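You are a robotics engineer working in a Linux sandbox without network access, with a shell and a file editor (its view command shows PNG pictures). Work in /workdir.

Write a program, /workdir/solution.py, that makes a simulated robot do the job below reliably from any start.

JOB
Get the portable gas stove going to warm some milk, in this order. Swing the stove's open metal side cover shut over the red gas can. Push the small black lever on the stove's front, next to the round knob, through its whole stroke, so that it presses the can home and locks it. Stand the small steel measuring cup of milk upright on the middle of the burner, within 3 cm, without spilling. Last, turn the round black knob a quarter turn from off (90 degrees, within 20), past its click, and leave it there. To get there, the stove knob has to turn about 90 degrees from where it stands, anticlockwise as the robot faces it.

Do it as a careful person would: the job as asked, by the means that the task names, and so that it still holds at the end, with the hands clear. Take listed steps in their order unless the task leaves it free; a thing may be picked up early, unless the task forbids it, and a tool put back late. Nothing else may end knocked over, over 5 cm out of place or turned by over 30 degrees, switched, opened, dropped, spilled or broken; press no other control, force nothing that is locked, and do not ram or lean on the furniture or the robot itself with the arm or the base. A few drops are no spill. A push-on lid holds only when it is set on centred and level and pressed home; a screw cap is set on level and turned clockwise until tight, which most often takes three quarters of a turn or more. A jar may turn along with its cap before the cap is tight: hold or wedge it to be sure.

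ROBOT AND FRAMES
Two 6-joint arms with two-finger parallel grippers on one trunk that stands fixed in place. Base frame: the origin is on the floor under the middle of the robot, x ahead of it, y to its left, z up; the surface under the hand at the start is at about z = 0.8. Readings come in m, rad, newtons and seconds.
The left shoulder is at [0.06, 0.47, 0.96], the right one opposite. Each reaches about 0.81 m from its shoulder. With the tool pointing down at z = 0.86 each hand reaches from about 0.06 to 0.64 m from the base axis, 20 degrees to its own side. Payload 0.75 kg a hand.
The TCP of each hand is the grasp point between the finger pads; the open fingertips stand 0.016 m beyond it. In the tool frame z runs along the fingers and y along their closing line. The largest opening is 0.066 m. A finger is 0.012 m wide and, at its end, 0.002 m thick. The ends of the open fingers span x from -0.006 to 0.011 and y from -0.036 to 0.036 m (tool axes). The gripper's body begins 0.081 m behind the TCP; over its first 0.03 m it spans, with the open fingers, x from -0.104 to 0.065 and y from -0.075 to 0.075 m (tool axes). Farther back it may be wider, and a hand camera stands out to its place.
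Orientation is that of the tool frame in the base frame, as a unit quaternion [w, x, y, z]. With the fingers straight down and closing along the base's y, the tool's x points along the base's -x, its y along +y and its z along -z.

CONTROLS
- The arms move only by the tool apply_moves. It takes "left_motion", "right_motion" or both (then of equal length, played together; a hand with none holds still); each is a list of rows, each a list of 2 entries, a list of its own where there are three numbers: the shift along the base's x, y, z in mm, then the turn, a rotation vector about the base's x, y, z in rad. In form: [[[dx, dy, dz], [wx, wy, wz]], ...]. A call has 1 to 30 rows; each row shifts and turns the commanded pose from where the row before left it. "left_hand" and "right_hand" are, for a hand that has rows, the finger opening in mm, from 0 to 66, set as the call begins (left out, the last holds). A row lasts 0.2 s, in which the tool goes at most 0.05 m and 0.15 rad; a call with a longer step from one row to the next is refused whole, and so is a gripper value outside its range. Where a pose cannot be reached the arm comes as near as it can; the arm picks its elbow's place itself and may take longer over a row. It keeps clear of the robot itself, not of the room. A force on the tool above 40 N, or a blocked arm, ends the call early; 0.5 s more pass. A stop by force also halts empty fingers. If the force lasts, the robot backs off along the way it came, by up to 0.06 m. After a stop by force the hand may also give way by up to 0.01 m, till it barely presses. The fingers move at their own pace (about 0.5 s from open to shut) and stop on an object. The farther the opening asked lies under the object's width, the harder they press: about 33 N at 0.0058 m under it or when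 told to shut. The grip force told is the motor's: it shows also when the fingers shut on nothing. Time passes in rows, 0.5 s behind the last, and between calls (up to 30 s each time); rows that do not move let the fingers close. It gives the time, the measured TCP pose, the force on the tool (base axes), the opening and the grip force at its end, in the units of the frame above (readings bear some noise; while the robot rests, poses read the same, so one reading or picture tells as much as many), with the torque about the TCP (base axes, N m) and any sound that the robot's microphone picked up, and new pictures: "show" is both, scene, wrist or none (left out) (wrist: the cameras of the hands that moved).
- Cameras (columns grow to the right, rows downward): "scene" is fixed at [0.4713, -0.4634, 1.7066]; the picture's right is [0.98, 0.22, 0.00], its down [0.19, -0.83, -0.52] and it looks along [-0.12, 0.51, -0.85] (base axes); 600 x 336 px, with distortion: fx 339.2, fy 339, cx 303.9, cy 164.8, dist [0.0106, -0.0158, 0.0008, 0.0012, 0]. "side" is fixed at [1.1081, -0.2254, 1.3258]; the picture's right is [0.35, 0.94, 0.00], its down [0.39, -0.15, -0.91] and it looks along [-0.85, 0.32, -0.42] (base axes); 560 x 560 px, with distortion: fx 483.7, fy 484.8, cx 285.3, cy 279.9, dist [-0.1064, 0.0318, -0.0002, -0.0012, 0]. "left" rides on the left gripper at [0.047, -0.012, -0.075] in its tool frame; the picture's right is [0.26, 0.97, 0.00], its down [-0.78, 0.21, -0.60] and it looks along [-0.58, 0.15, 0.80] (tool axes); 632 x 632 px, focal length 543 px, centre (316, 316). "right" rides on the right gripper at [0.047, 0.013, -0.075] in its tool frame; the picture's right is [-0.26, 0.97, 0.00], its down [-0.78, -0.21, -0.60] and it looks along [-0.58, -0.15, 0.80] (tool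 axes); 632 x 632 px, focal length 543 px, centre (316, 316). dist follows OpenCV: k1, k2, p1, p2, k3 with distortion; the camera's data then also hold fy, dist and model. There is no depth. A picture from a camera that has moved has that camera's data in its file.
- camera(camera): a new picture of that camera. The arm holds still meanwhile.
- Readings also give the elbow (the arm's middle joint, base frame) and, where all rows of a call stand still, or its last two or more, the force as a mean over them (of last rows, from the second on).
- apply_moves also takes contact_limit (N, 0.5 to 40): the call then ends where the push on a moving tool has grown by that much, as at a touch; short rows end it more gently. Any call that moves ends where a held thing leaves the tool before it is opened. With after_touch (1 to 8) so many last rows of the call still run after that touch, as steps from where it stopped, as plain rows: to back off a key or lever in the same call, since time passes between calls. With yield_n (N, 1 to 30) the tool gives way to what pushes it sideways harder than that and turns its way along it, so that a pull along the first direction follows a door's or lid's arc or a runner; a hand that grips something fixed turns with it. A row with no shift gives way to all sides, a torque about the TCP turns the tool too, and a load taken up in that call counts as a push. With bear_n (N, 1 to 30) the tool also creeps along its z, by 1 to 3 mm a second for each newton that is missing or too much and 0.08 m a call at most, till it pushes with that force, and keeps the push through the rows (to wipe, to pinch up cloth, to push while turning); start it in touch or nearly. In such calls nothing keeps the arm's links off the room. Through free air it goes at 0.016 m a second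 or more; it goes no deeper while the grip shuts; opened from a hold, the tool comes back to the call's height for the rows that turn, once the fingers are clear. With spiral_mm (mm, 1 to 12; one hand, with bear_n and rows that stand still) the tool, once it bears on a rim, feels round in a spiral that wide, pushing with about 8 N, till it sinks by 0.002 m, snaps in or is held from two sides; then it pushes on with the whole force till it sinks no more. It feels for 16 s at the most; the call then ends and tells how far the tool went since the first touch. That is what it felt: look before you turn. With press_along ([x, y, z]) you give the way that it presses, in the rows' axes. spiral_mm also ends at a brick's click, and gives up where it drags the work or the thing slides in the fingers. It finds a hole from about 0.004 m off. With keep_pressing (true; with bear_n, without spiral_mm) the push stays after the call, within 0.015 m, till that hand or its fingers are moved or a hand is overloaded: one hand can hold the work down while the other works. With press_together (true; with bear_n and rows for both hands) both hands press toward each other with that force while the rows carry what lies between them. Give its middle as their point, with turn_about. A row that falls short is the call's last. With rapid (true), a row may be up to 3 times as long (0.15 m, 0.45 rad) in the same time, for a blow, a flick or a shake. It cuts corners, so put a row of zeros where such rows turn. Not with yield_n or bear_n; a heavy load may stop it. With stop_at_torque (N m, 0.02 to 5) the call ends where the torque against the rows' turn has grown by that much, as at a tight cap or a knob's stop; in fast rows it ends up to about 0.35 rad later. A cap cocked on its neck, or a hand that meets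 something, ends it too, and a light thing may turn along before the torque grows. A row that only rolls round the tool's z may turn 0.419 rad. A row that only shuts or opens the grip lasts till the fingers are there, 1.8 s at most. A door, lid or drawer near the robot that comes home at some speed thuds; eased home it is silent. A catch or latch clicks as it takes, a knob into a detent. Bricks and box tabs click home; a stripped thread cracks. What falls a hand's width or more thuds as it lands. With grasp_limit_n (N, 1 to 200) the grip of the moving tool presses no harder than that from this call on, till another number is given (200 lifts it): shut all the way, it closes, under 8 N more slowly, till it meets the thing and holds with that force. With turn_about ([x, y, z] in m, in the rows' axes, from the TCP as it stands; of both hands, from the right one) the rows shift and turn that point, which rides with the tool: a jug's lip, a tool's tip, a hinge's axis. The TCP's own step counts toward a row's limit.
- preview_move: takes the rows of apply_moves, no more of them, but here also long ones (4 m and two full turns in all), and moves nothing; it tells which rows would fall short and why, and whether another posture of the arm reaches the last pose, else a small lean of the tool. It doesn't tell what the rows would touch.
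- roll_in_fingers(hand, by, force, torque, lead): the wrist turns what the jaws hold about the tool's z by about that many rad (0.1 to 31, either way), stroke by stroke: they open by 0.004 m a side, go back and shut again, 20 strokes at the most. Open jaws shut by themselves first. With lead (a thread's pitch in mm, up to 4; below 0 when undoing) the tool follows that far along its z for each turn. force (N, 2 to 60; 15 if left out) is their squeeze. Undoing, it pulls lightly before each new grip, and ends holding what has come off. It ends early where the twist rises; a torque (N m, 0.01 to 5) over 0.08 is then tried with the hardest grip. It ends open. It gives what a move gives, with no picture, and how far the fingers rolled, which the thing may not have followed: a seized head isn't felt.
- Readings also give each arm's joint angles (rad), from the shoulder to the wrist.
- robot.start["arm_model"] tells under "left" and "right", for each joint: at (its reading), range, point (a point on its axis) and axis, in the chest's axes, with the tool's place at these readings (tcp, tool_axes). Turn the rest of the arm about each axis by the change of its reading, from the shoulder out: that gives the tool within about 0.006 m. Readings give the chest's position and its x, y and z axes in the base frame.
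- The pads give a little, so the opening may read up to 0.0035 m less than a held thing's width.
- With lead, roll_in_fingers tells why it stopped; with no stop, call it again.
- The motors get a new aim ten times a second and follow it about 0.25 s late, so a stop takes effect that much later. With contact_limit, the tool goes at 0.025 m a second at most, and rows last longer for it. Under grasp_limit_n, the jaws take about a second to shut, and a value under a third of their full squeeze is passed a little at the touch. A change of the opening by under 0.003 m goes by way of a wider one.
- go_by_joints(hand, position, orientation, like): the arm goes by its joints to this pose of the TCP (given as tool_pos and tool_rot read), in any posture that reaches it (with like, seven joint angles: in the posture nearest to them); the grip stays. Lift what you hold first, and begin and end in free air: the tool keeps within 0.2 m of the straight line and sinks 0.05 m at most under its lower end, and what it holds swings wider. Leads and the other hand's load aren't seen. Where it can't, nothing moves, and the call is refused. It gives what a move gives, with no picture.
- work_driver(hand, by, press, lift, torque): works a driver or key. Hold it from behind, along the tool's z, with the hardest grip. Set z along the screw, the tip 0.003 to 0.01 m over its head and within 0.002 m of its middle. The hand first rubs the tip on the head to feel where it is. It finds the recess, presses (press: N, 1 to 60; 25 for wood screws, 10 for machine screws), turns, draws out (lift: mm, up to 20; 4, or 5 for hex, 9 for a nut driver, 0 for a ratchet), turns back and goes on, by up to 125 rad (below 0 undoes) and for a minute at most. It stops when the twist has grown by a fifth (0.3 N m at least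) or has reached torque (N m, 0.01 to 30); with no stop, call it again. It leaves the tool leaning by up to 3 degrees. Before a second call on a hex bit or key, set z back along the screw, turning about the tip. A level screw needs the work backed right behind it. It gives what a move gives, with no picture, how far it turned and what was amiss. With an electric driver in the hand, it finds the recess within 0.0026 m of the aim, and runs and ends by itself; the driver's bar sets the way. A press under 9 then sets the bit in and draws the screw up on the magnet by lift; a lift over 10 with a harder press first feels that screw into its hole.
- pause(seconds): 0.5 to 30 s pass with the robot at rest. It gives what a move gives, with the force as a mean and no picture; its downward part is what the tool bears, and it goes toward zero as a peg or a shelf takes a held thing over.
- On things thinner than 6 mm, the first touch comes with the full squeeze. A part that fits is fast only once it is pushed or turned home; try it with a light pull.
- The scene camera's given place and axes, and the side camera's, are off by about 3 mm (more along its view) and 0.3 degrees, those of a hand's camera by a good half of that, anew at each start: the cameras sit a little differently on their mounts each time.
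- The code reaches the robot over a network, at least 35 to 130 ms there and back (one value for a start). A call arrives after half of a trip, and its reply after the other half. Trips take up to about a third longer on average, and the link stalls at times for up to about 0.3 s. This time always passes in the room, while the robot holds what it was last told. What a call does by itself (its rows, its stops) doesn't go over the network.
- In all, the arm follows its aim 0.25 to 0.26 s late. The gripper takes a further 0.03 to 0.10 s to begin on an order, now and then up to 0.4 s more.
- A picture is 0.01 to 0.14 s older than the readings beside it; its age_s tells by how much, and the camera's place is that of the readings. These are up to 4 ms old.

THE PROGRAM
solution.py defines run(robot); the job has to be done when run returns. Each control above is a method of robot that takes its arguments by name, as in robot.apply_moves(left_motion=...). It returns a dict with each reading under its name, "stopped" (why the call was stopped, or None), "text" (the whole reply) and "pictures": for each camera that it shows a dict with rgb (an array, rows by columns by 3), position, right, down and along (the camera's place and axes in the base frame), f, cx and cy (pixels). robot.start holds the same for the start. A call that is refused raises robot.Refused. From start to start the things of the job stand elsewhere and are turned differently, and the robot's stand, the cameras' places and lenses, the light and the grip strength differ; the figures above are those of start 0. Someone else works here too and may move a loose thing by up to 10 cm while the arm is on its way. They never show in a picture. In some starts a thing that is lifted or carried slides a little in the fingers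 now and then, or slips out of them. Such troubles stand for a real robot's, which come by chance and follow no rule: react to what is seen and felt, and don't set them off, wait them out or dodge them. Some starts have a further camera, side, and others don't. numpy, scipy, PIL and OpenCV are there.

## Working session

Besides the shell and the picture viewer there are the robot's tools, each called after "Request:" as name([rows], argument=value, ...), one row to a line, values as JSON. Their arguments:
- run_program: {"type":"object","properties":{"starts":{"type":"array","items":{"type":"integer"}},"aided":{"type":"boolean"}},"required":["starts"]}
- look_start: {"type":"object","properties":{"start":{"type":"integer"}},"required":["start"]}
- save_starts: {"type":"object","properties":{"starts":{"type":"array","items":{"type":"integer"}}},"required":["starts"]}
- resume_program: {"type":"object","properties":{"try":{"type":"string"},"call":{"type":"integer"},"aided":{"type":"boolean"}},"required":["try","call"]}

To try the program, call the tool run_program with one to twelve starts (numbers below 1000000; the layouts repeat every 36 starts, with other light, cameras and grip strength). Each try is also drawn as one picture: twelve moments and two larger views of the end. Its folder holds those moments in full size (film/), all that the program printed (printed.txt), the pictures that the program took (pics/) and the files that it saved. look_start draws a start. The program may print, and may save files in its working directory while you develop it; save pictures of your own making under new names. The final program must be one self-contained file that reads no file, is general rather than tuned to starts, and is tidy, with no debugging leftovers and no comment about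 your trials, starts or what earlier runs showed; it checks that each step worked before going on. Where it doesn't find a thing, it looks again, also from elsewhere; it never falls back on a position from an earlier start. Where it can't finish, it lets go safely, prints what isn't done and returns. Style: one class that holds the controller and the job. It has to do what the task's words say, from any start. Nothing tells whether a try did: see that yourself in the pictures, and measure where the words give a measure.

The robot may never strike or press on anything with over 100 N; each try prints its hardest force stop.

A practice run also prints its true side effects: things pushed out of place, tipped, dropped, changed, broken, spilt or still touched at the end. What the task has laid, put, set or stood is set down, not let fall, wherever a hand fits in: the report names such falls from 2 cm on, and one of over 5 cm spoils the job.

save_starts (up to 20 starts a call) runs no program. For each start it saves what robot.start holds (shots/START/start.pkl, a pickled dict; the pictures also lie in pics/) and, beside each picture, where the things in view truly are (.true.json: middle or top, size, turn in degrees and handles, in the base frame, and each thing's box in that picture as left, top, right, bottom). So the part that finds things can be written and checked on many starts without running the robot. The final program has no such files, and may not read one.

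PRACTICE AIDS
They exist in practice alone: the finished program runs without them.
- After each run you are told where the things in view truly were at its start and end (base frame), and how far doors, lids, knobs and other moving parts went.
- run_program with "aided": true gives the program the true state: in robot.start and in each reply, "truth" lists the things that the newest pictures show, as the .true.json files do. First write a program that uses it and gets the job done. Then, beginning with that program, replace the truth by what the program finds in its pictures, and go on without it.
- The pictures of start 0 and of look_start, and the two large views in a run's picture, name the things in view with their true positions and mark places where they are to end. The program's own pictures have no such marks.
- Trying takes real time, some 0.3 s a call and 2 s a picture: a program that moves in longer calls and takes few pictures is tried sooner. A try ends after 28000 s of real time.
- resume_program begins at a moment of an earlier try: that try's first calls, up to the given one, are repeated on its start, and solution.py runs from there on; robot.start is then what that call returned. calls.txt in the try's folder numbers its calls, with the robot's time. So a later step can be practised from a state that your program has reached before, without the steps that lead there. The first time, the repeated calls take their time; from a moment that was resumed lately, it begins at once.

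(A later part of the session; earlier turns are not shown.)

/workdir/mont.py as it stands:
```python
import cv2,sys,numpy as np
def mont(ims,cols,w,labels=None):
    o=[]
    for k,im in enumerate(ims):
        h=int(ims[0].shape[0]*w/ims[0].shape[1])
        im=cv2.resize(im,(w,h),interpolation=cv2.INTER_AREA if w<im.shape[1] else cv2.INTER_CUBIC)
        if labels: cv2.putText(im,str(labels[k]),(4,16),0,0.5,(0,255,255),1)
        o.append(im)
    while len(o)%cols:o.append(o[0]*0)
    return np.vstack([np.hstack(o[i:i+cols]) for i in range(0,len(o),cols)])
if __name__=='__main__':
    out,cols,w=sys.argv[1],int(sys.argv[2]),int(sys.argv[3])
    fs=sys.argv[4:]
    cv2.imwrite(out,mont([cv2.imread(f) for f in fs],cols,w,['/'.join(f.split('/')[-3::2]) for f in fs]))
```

View /workdir/v/a.png

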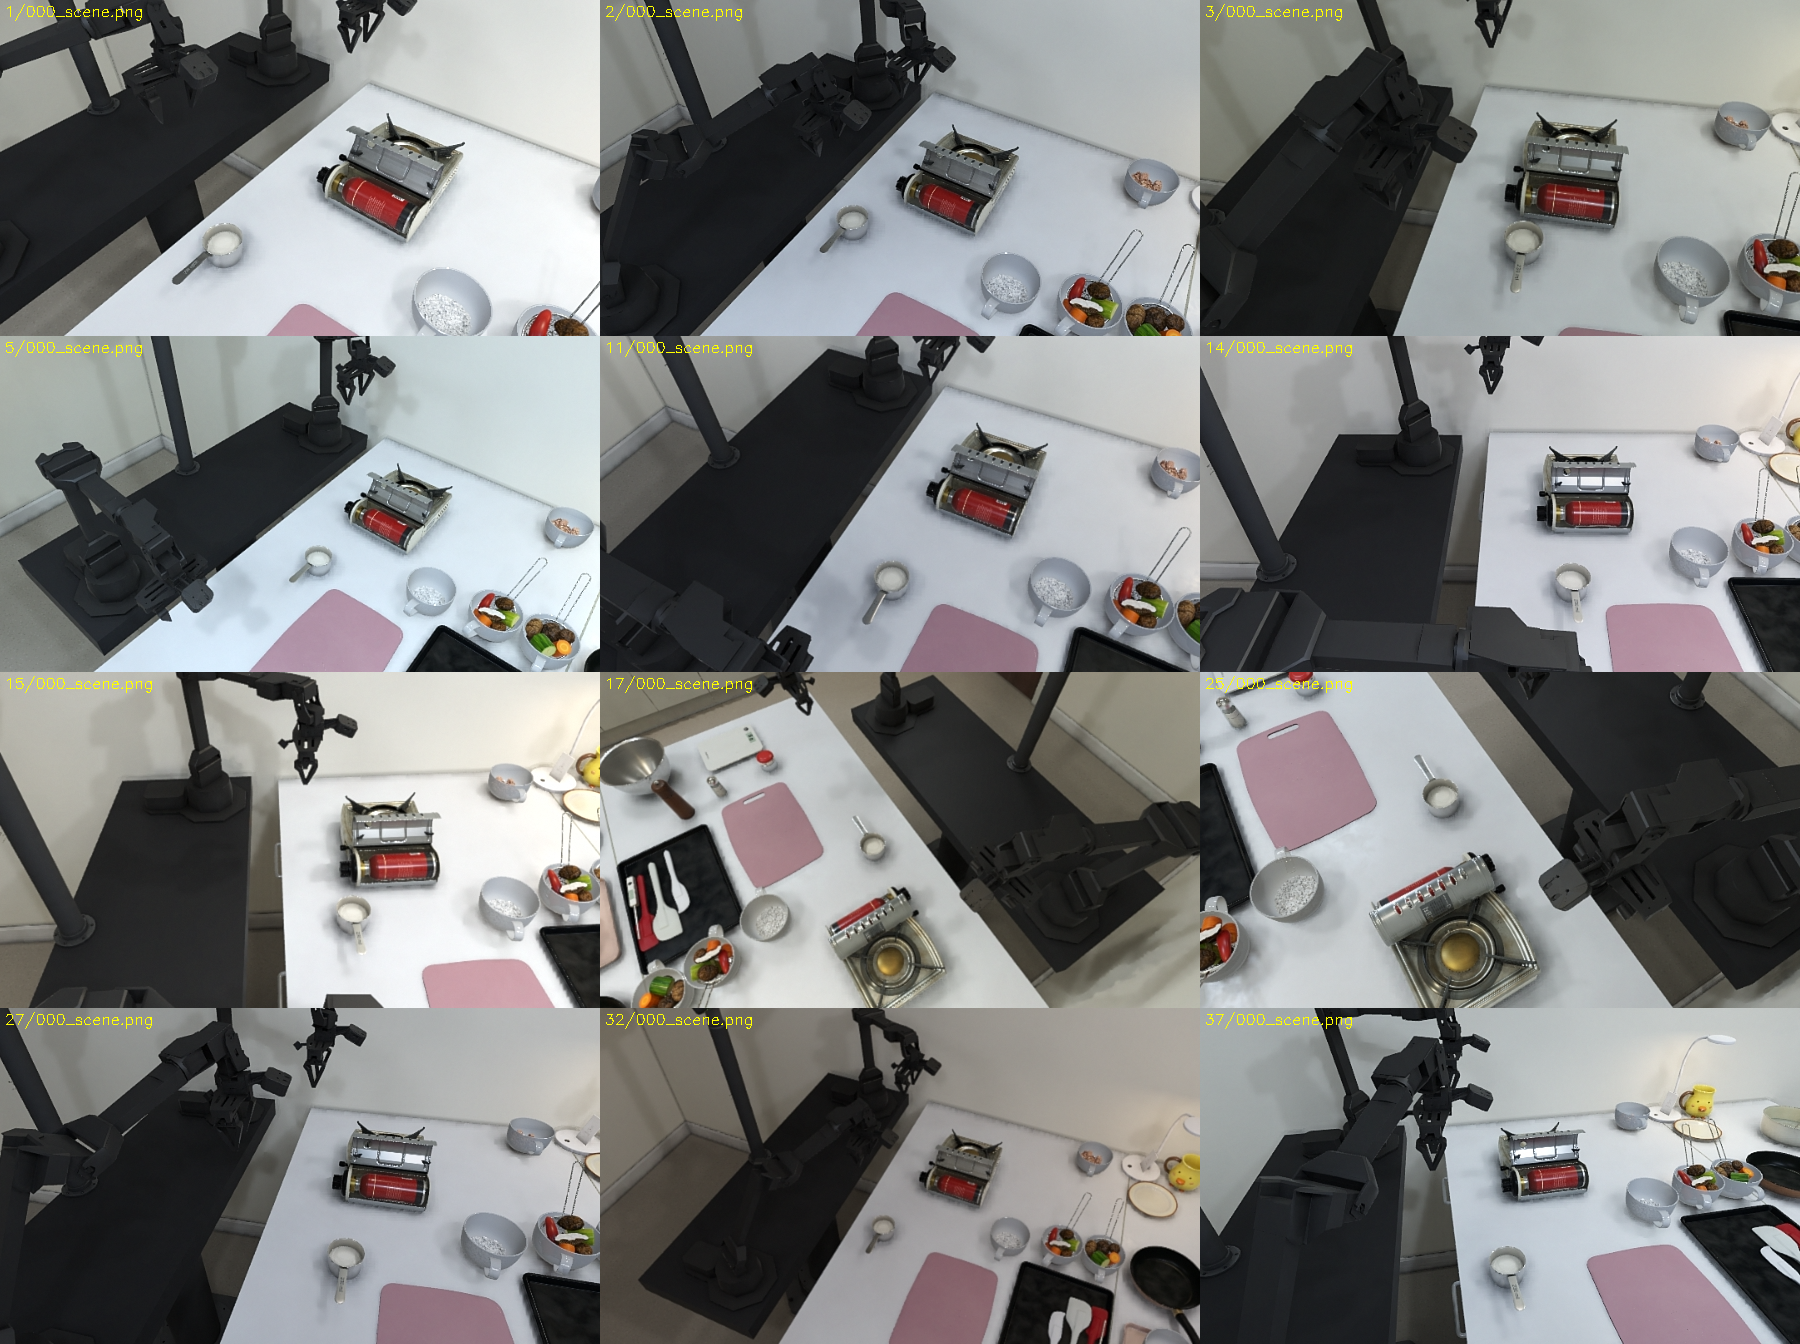

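View /workdir/v/b.png

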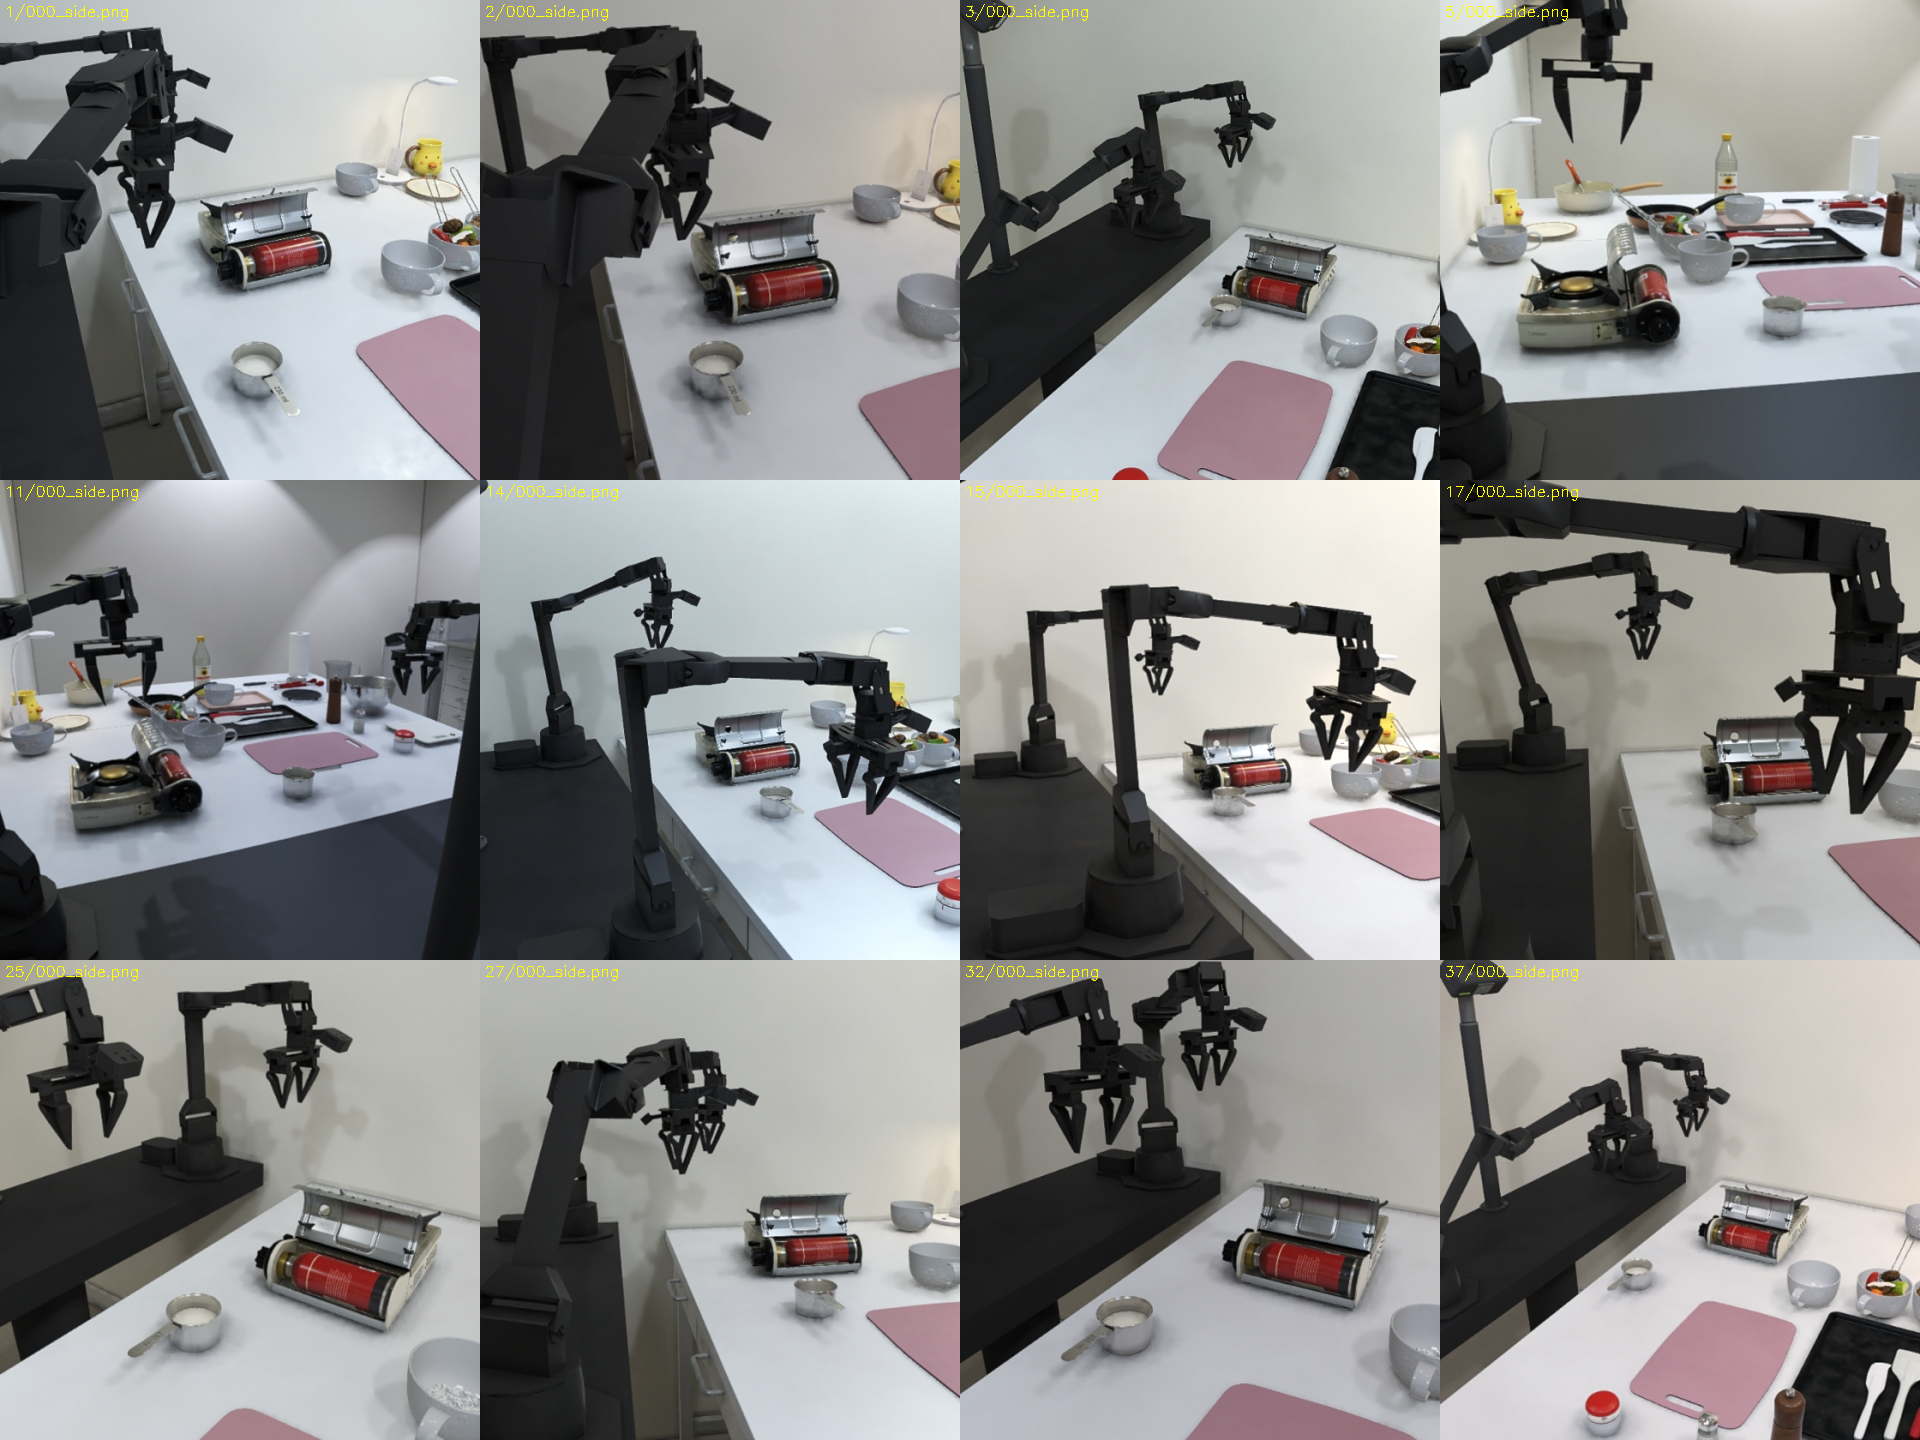

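```bash
cd /workdir; cat > crop.py <<'E'
import cv2,sys
f,x0,y0,x1,y1,s=sys.argv[1],*map(int,sys.argv[2:7])
g=float(sys.argv[8]) if len(sys.argv)>8 else 1
im=cv2.imread(f)[y0:y1,x0:x1]
im=((im/255.)**g*255).astype('uint8')
cv2.imwrite(sys.argv[7],cv2.resize(im,None,fx=s,fy=s,interpolation=cv2.INTER_CUBIC))
E
python3 crop.py shots/5/pics/000_side.png 70 240 480 430 4 v/a.png 0.6
python3 mont.py v/b.png 4 400 $(for i in 1 2 3 5 11 14 15 17; do echo shots/$i/pics/000_left.png; done)
```

```text
(no output)
```

View /workdir/v/a.png

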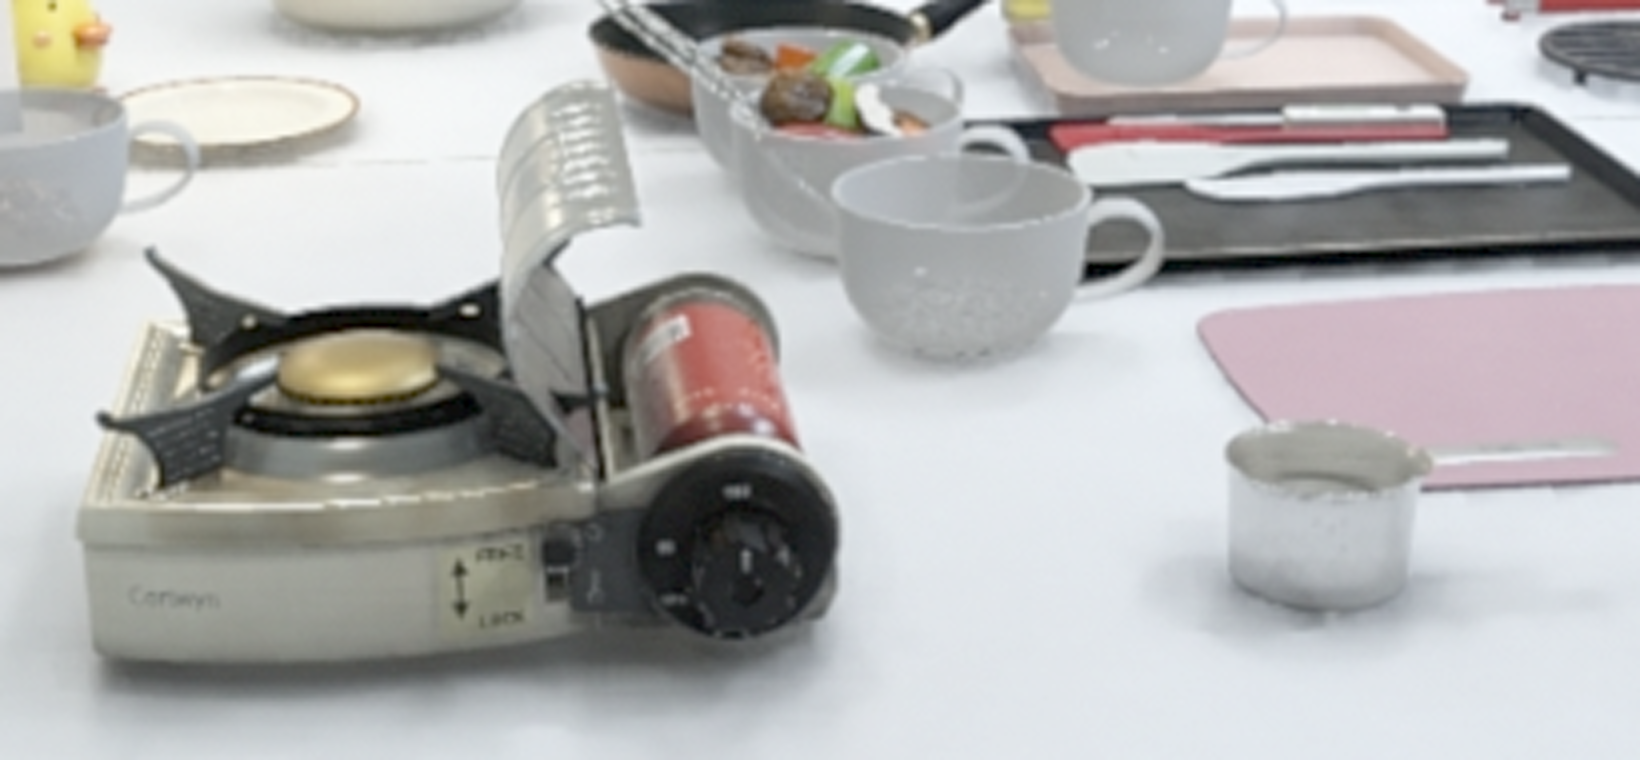

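View /workdir/v/b.png

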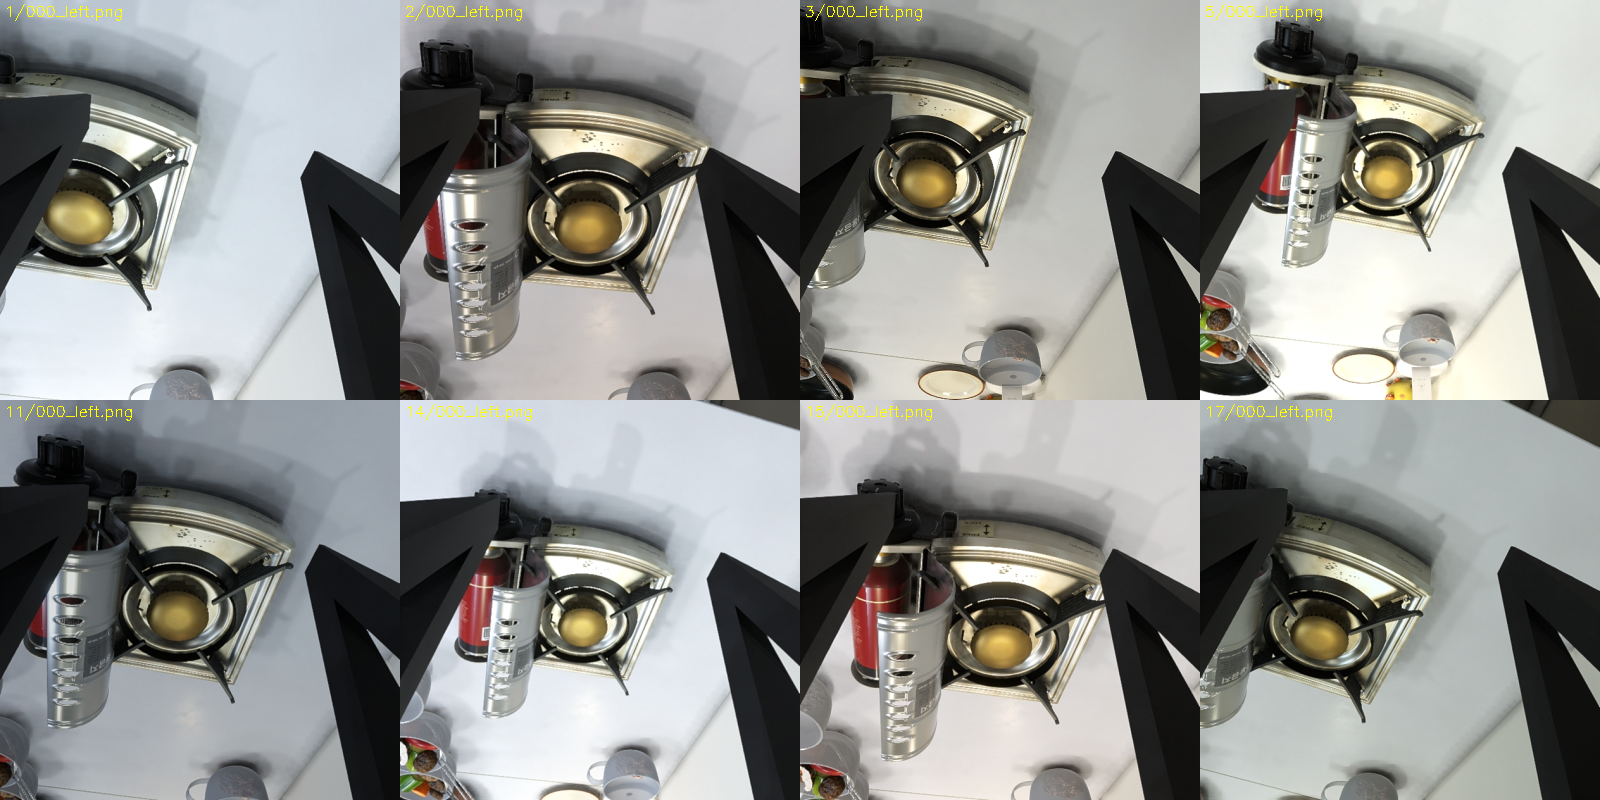

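```bash
cd /workdir; cat > base.py <<'E'
import numpy as np, pickle, cv2
from scipy.spatial.transform import Rotation as Rot
np.set_printoptions(precision=4,suppress=True,linewidth=160)
DOWN=np.diag([-1.,1,-1])
def rv(v): return Rot.from_rotvec(v).as_matrix()
def Rx(d): return rv([np.radians(d),0,0])
def Ry(d): return rv([0,np.radians(d),0])
def Rz(d): return rv([0,0,np.radians(d)])
def log(R): return Rot.from_matrix(R).as_rotvec()
CAMP={'left':np.array([0.047,-0.012,-0.075]),'right':np.array([0.047,0.013,-0.075])}
class Dev:
    def __init__(s,robot):
        s.r=robot; s.last=robot.start; s.logs=[]; s.keep(robot.start,'start')
        s.cmd={h:s.pose(h) for h in('left','right')}
    def keep(s,o,tag):
        s.last=o if 'left_tool_pos' in o else s.last
        d=dict(o); d['tag']=tag; s.logs.append(d)
    def save(s): pickle.dump(s.logs,open('log.pkl','wb'))
    def pose(s,h):
        q=s.last[h+'_tool_rot']
        return np.array(s.last[h+'_tool_pos']),Rot.from_quat([*q[1:],q[0]]).as_matrix()
    def go(s,h,p,R=None,v=0.04,w=0.14,hand=None,tag='',hold=0,**kw):
        p0,R0=s.cmd[h]; p=np.array(p,float); R=R0 if R is None else R
        d=p-p0; r=log(R@R0.T)
        n=max(1,int(np.ceil(max(np.linalg.norm(d)/v,np.linalg.norm(r)/w))))
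        rows=[[list(map(float,d/n*1000)),list(map(float,r/n))]]*n+[[[0,0,0],[0,0,0]]]*hold
        while rows:
            a={h+'_motion':rows[:30]}; rows=rows[30:]
            if hand is not None: a[h+'_hand']=hand
            k=dict(kw)
            if rows: k.pop('show',None)
            o=s.r.apply_moves(**a,**k); s.keep(o,tag)
            if o['stopped']: break
        s.cmd[h]=(p,R)
        s.rep(h,tag)
        if o['stopped']: s.cmd[h]=s.pose(h)
        return o
    def rep(s,h,tag):
        o=s.last; p,R=s.cmd[h]; pm,Rm=s.pose(h)
        print(tag,h,'t',o['time'],'pos',pm,'err',((pm-p)*1000).round(1),np.degrees(log(Rm@R.T)).round(1),'F',o[h+'_ft_force'],'M',o[h+'_moment'],'w',o[h+'_gripper_width'],o[h+'_grasp_force'],'q',o[h+'_joint angles'],o['stopped'])
        known=('time','left_','right_','chest')
        ex=[l for l in o['text'].split('\n') if not l.startswith(known)]
        if ex: print('    ',ex)
E
cat > mk.sh <<'E'
#!/bin/bash
cat "$@" > solution.py
E
chmod +x mk.sh
cat > e1.py <<'E'
def run(robot):
    import os
    print(os.getcwd(), os.listdir('.'))
    d=Dev(robot)
    try:
        h='left'
        o=d.go(h,[0.32,0.22,1.05],DOWN,show='both',tag='a'); print(o['text']); print(o.keys())
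        d.go(h,[0.32,0.22,1.05],DOWN,tag='same')
        d.go(h,[0.32,0.22,1.05],DOWN,tag='same')
        d.go(h,[0.32,0.2,0.95],DOWN,show='wrist',tag='b')
        d.go(h,[0.35,0.19,0.88],DOWN,show='both',tag='c')
        d.go(h,[0.40,0.19,0.92],Ry(-10)@DOWN,show='wrist',tag='d')
        d.go(h,[0.40,0.19,0.98],Ry(20)@DOWN,show='wrist',tag='e')
        d.go(h,[0.48,0.28,1.05],Ry(20)@DOWN,show='wrist',tag='f')
        d.go(h,[0.50,0.31,0.98],DOWN,show='wrist',tag='g')
        d.go(h,[0.53,0.40,1.03],Rz(-70)@DOWN,show='both',tag='h')
        d.go(h,[0.38,0.35,1.0],Rz(-45)@DOWN,show='wrist',tag='i')
        d.go(h,[0.38,0.35,1.0],Rz(-45)@DOWN,show='wrist',tag='j',hand=0,hold=3)
        o=robot.camera(camera='left'); print(o['text'],o.keys())
        h='right'
        d.go(h,[0.35,-0.2,1.0],DOWN,show='wrist',tag='a')
        d.go(h,[0.41,-0.2,0.9],DOWN,show='both',tag='b')
        d.go(h,[0.43,-0.2,0.95],Ry(25)@DOWN,show='wrist',tag='c')
        d.go(h,[0.453,-0.25,0.9],Rz(90)@DOWN,show='both',tag='d')
        d.go(h,[0.42,-0.02,0.97],Rz(60)@Ry(-20)@DOWN,show='both',tag='e')
    finally:
        d.save()
E
./mk.sh base.py e1.py
```

```text
(no output)
```

Request:
run_program(starts=[0], aided=true)

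```text
start 0: the program ran to its end; ended at 25 s after 18 calls; force stops 0; side effects: none; picture: runs/003_start0/film.png
truly, at the start (base frame, m): gas can cover middle [0.557, 0.215, 0.929], turned to 108.0 degrees (shut 0.0, open 108.0); gas can lever middle [0.434, 0.217, 0.854], slid to 0.0001 (shut 0.0, open 0.024); measuring cup middle [0.453, -0.219, 0.826], turned -90.0 degrees; stove burner top [0.559, 0.291, 0.894], turned -90.0 degrees; stove knob middle [0.426, 0.149, 0.84], turned to 0.0 degrees (shut 0.0, open 170.0); portable gas stove middle [0.55, 0.25, 0.852], turned -90.0 degrees; butane can middle [0.561, 0.147, 0.844], turned -90.0 degrees; can pusher middle [0.632, 0.159, 0.835], slid to 0.0 (shut 0.0, open 0.006); utensil drawer middle [0.463, -0.134, 0.702], slid to 0.0 (shut 0.0, open 0.33)
truly, at the end (base frame, m): gas can cover middle [0.557, 0.215, 0.929], turned to 108.0 degrees (shut 0.0, open 108.0); gas can lever middle [0.434, 0.217, 0.854], slid to 0.0001 (shut 0.0, open 0.024); measuring cup middle [0.453, -0.219, 0.826], turned -90.0 degrees; stove burner top [0.559, 0.291, 0.894], turned -90.0 degrees; stove knob middle [0.426, 0.149, 0.84], turned to 0.0 degrees (shut 0.0, open 170.0); portable gas stove middle [0.55, 0.25, 0.852], turned -90.0 degrees; butane can middle [0.561, 0.147, 0.844], turned -90.0 degrees; utensil drawer middle [0.463, -0.134, 0.702], slid to 0.0 (shut 0.0, open 0.33); can pusher middle [0.632, 0.159, 0.835], slid to 0.0 (shut 0.0, open 0.006); starch cup middle [0.788, -0.014, 0.838], turned -99.0 degrees; chopping board middle [0.68, -0.299, 0.802], turned -90.0 degrees
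truly, parts that move: gas can cover turns from 0 (shut) to 108 (open) degrees: 108 at the start, 108 to 108 on the way, 108 at the end; gas can lever slides from 0 (shut) to 24 (open) mm: 0.1 at the start, 0.1 to 0.1 on the way, 0.1 at the end; stove knob turns from 0 (shut) to 170 (open) degrees: 0 at the start, 0 to 0 on the way, 0 at the end; can pusher slides from 0 (shut) to 6 (open) mm: 0 at the start, 0 to 0 on the way, 0 at the end; utensil drawer slides from 0 (shut) to 330 (open) mm: 0 at the start, 0 to 0 on the way, 0 at the end
llow a turn about the tool's z of: [3.491, -2.618]"]
g left t 9.7 pos [0.4987 0.308  0.9657] err [ -1.3  -2.  -14.3] [0.1 2.2 0.1] F [22.4, -8.5, 2.4] M [-0.03, 0.23, 0.04] w 0.066 0.0 q [0.349, 0.426, 0.0, 1.29, 0.012, 1.463, 0.347] None
     ["left joints allow a turn about the tool's z of: [3.316, -2.618]"]
h left t 12.1 pos [0.5278 0.3994 1.0291] err [-2.2 -0.6 -0.9] [-0.7  1.2  0.4] F [-23.5, 3.3, -10.4] M [-0.11, -0.42, 0.01] w 0.066 0.1 q [0.145, 0.424, 0.0, 1.082, 0.014, 1.656, -1.072] None
     ["left joints allow a turn about the tool's z of: [1.92, -4.014]"]
i left t 13.7 pos [0.381  0.3503 0.9957] err [ 1.   0.3 -4.3] [-0.5  1.8 -0.1] F [14.9, -4.8, 3.4] M [0.08, 0.34, -0.01] w 0.066 0.0 q [0.346, -0.016, 0.0, 1.806, 0.017, 1.377, -0.445] None
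     ["left joints allow a turn about the tool's z of: [2.618, -3.491]"]
j left t 15.5 pos [0.3798 0.3503 0.9957] err [-0.2  0.3 -4.3] [-0.5  1.8 -0.1] F [11.4, -3.4, 0.6] M [-0.03, -0.1, -0.01] w 0.0 26.6 q [0.347, -0.019, 0.0, 1.81, 0.017, 1.377, -0.443] None
     ["left joints allow a turn about the tool's z of: [2.618, -3.491]"]
taken dict_keys(['stopped', 'text', 'taken', 'truth', 'pictures'])
a right t 17.3 pos [ 0.349  -0.1987  0.9981] err [-1.   1.3 -1.9] [-0.2  0.9 -0.1] F [12.3, 11.4, 3.1] M [-0.19, 0.1, 0.01] w 0.0662 0.1 q [0.75, 0.148, 0.0, 1.59, 0.009, 1.417, 0.75] None
     ["right joints allow a turn about the tool's z of: [2.269, -3.665]"]
b right t 18.5 pos [ 0.4047 -0.203   0.9098] err [-5.3 -3.   9.8] [0.8 0.  0. ] F [-6.6, -2.8, 2.2] M [-0.22, 0.15, 0.03] w 0.0662 0.2 q [0.654, 0.34, 0.0, 1.616, 0.012, 1.176, 0.649] None
     ["right joints allow a turn about the tool's z of: [2.269, -3.665]"]
c right t 19.9 pos [ 0.4259 -0.203   0.956 ] err [-4.1 -3.   6. ] [ 0.6 -0.4 -0.4] F [-18.5, -10.0, -3.7] M [-0.02, -0.19, -0.04] w 0.0662 0.1 q [0.532, 0.621, 0.0, 1.056, 0.232, 1.827, 0.553] None
     ["right joints allow a turn about the tool's z of: [2.443, -3.491]"]
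d right t 22.8 pos [ 0.4488 -0.2535  0.8924] err [-4.2 -3.5 -7.6] [-1.   3.4 -0.2] F [17.0, 9.6, -2.5] M [-0.17, 0.15, 0.05] w 0.0662 0.0 q [0.503, 0.435, 0.0, 1.531, 0.014, 1.237, -1.068] None
     ["right joints allow a turn about the tool's z of: [4.014, -1.92]"]
e right t 25.0 pos [ 0.4171 -0.025   0.9729] err [-2.9 -5.   2.9] [0.  1.5 0.5] F [-12.7, -16.1, -2.7] M [-0.23, 0.2, 0.07] w 0.0662 0.1 q [0.866, 0.548, 0.0, 1.101, 0.093, 1.166, -0.211] None
     ["right joints allow a turn about the tool's z of: [3.142, -2.793]"]
```

```bash
cd /workdir; ls -R runs/003_start0; head -c 4500 runs/003_start0/printed.txt; cat runs/003_start0/calls.txt | cut -c1-200 | head -5
```

```text
runs/003_start0:
calls.txt
film
film.png
log.pkl
pics
printed.txt
solution.py

runs/003_start0/film:
00_0s.png
01_1s.png
02_1s.png
03_5s.png
04_12s.png
05_17s.png
06_17s.png
07_18s.png
08_23s.png
09_25s.png
10_25s.png
11_25s.png

runs/003_start0/pics:
000_left.json
000_left.png
000_right.json
000_right.png
000_scene.json
000_scene.png
000_side.json
000_side.png
001_left.json
001_left.png
001_scene.json
001_scene.png
004_left.json
004_left.png
005_left.json
005_left.png
005_scene.json
005_scene.png
006_left.json
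006_left.png
007_left.json
007_left.png
008_left.json
008_left.png
009_left.json
009_left.png
010_left.json
010_left.png
010_scene.json
010_scene.png
011_left.json
011_left.png
012_left.json
012_left.png
013_left.json
013_left.png
014_right.json
014_right.png
016_right.json
016_right.png
016_scene.json
016_scene.png
017_right.json
017_right.png
018_right.json
018_right.png
018_scene.json
018_scene.png
019_right.json
019_right.png
019_scene.json
019_scene.png
/workdir/runs/003_start0 ['.link', 'solution.py', 'printed.txt', 'pics']
a left t 1.0 pos [0.3192 0.2211 1.0569] err [-0.8  1.1  6.9] [-0.6 -0.3  0. ] F [2.4, -1.6, 7.7] M [0.2, 0.37, -0.02] w 0.066 0.1 q [0.764, -0.009, 0.0, 1.592, 0.003, 1.546, 0.763] None
     ["left joints allow a turn about the tool's z of: [3.84, -2.269]"]
time: 1.0
left_tool_pos: [0.3192, 0.2211, 1.0569]
left_tool_rot: [0.003, 0.0, 1.0, -0.005]
left_ft_force: [2.4, -1.6, 7.7]
left_moment: [0.2, 0.37, -0.02]
left_gripper_width: 0.066
left_grasp_force: 0.1
left_joint angles: [0.764, -0.009, 0.0, 1.592, 0.003, 1.546, 0.763]
left_elbow: [0.0998, 0.4314, 1.2596]
right_tool_pos: [0.2894, -0.0156, 1.0775]
right_tool_rot: [-0.003, -0.001, 1.0, -0.005]
right_ft_force: [6.4, 10.9, 8.2]
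right_moment: [-0.27, 0.18, 0.06]
right_gripper_width: 0.0662
right_grasp_force: 0.1
right_joint angles: [1.103, 0.709, 0.0, 0.422, 0.002, 2.025, 1.101]
right_elbow: [0.1688, -0.2555, 1.1505]
left joints allow a turn about the tool's z of: [3.84, -2.269]
chest position: [0.0, -0.0001, 0.96]
chest axes: [[1.0, 0.0, 0.0], [0.0, 1.0, 0.0], [0.0, 0.0, 1.0]]
dict_keys(['stopped', 'text', 'time', 'left_tool_pos', 'left_tool_rot', 'left_ft_force', 'left_moment', 'left_gripper_width', 'left_grasp_force', 'left_joint angles', 'left_elbow', 'right_tool_pos', 'right_tool_rot', 'right_ft_force', 'right_moment', 'right_gripper_width', 'right_grasp_force', 'right_joint angles', 'right_elbow', "left joints allow a turn about the tool's z of", 'chest position', 'chest axes', 'truth', 'pictures'])
same left t 1.8 pos [0.3191 0.2203 1.0553] err [-0.9  0.3  5.3] [-0.5 -0.2  0. ] F [2.0, -0.8, 7.2] M [0.24, 0.38, -0.01] w 0.066 0.0 q [0.766, -0.005, 0.0, 1.593, 0.003, 1.543, 0.764] None
     ["left joints allow a turn about the tool's z of: [3.84, -2.269]"]
same left t 2.5 pos [0.319  0.2203 1.0551] err [-1.   0.3  5.1] [-0.5 -0.2  0. ] F [1.5, 0.0, 7.8] M [0.22, 0.34, -0.07] w 0.066 0.0 q [0.766, -0.005, 0.0, 1.595, 0.003, 1.543, 0.764] None
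     ["left joints allow a turn about the tool's z of: [3.84, -2.269]"]
b left t 3.8 pos [0.3195 0.2004 0.9563] err [-0.5  0.4  6.3] [-0.5 -0.3  0. ] F [2.3, -1.3, 7.4] M [0.19, 0.32, 0.02] w 0.066 0.0 q [0.803, 0.096, 0.0, 1.803, 0.002, 1.23, 0.803] None
     ["left joints allow a turn about the tool's z of: [3.84, -2.269]"]
c left t 4.7 pos [0.347  0.1912 0.8849] err [-3.   1.2  4.9] [-0.2 -0.1  0.2] F [-3.7, 1.3, 3.4] M [0.19, 0.29, 0.1] w 0.066 0.0 q [0.77, 0.274, 0.0, 1.813, 0.002, 1.051, 0.77] None
     ["left joints allow a turn about the tool's z of: [3.84, -2.269]"]
d left t 5.8 pos [0.3937 0.1927 0.9108] err [-6.3  2.7 -9.2] [ 0.8  1.1 -0.4] F [-7.1, 5.3, -4.4] M [0.03, 0.1, -0.01] w 0.066 0.1 q [0.745, 0.278, 0.0, 1.721, -0.133, 1.044, 0.799] None
     ["left joints allow a turn about the tool's z of: [3.84, -2.269]"]
e left t 7.2 pos [0.3971 0.1924 0.9792] err [-2.9  2.4 -0.8] [ 0.2 -0.7  0.1] F [-17.3, 12.7, -5.2] M [-0.05, -0.29, 0.08] w 0.066 0.0 q [0.604, 0.48, 0.0, 1.194, 0.19, 1.747, 0.613] None
     ["left joints allow a turn about the tool's z of: [3.665, -2.443]"]
f left t 8.6 pos [0.4772 0.279  1.0495] err [-2.8 -1.  -0.5] [-0.4  0.1  0.3] F [-28.3, 11.4, -12.8] M [-0.17, -0.24, 0.06] w 0.066 0.1 q [0.372, 0.661, 0.0, 0.649, 0.161, 2.15, 0.44] None
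     ["left joints allow a turn about the tool's z of: [3.491, -2.618]"]
g left t 9.7 pos [0.4987 0.308  0.9657] err [ -1.3  -2.  -14.3] [0.1 2.2 0.1] F [22.4, -8.5, 2.4] M [-0.03, 0.23, 0.04] w 0.066 0.0 q [0.349, 0.426, 0.0, 1.29, 0.012, 1.463, 0.347] None
     ["left joints allow a turn about the tool's z of: [3.316, -2.618]"]
h left t 12.1 pos [0.5278 0.3994 1.0291] err [-2.2 -0.6 -0.9] [-0.7  1.2  0.4] F [-23.5, 3.3, -10.4] M [-0.11, -0.42, 0.01] w 0.066 0.1 q [0.145, 0.424, 0.0, 1.082, 0.014, 1.656, -1.072] None
     ["left joints allow a turn about the tool's z of: [1.92, -4.014]"]
i left t 13.7 pos [0.381  0.3503 0.9957] err [ 1.   0.3 -4.3] [-0.5  1.8 -0.1] F [14.9, -4.8, 3.4] M [0.08, 0.34, -0.01] w 0.066 0.0 q [0.346, -0.016, 0.0, 1.806, 0.017, 1.377, -0.445] None
     ["left joints allow a turn about the tool's z of: [2.618, -3.491]"]
j left t 15.5 pos [0.3798 0.3503 0.9957] err [-0.2  0.3 -4.3] [-0.5  1.8 -0.1] F [11.4, -3.4, 0.6] M [-0.03, -0.1, -0.01] w 0.0 26.6 q [0.347, -0.019, 0.0, 1.81, 0.017, 1.377, -0.443] None
     ["left joints allow a turn about the tool's z of: [2.618, -3.491]"]
taken dict_keys(['stopped', 'text', 'taken', 'truth', 'pictures'])
a right t 17.3 pos1 1.0 s apply_moves
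2 1.8 s apply_moves
3 2.5 s apply_moves
4 3.8 s apply_moves
5 4.7 s apply_moves
```

```bash
cd /workdir; P=runs/003_start0/pics; python3 mont.py v/a.png 3 632 $P/{004,005,006,009,010,012}_left.png;  python3 mont.py v/b.png 3 632 $P/{014,016,017,018,019}_right.png $P/008_left.png
```

```text
(no output)
```

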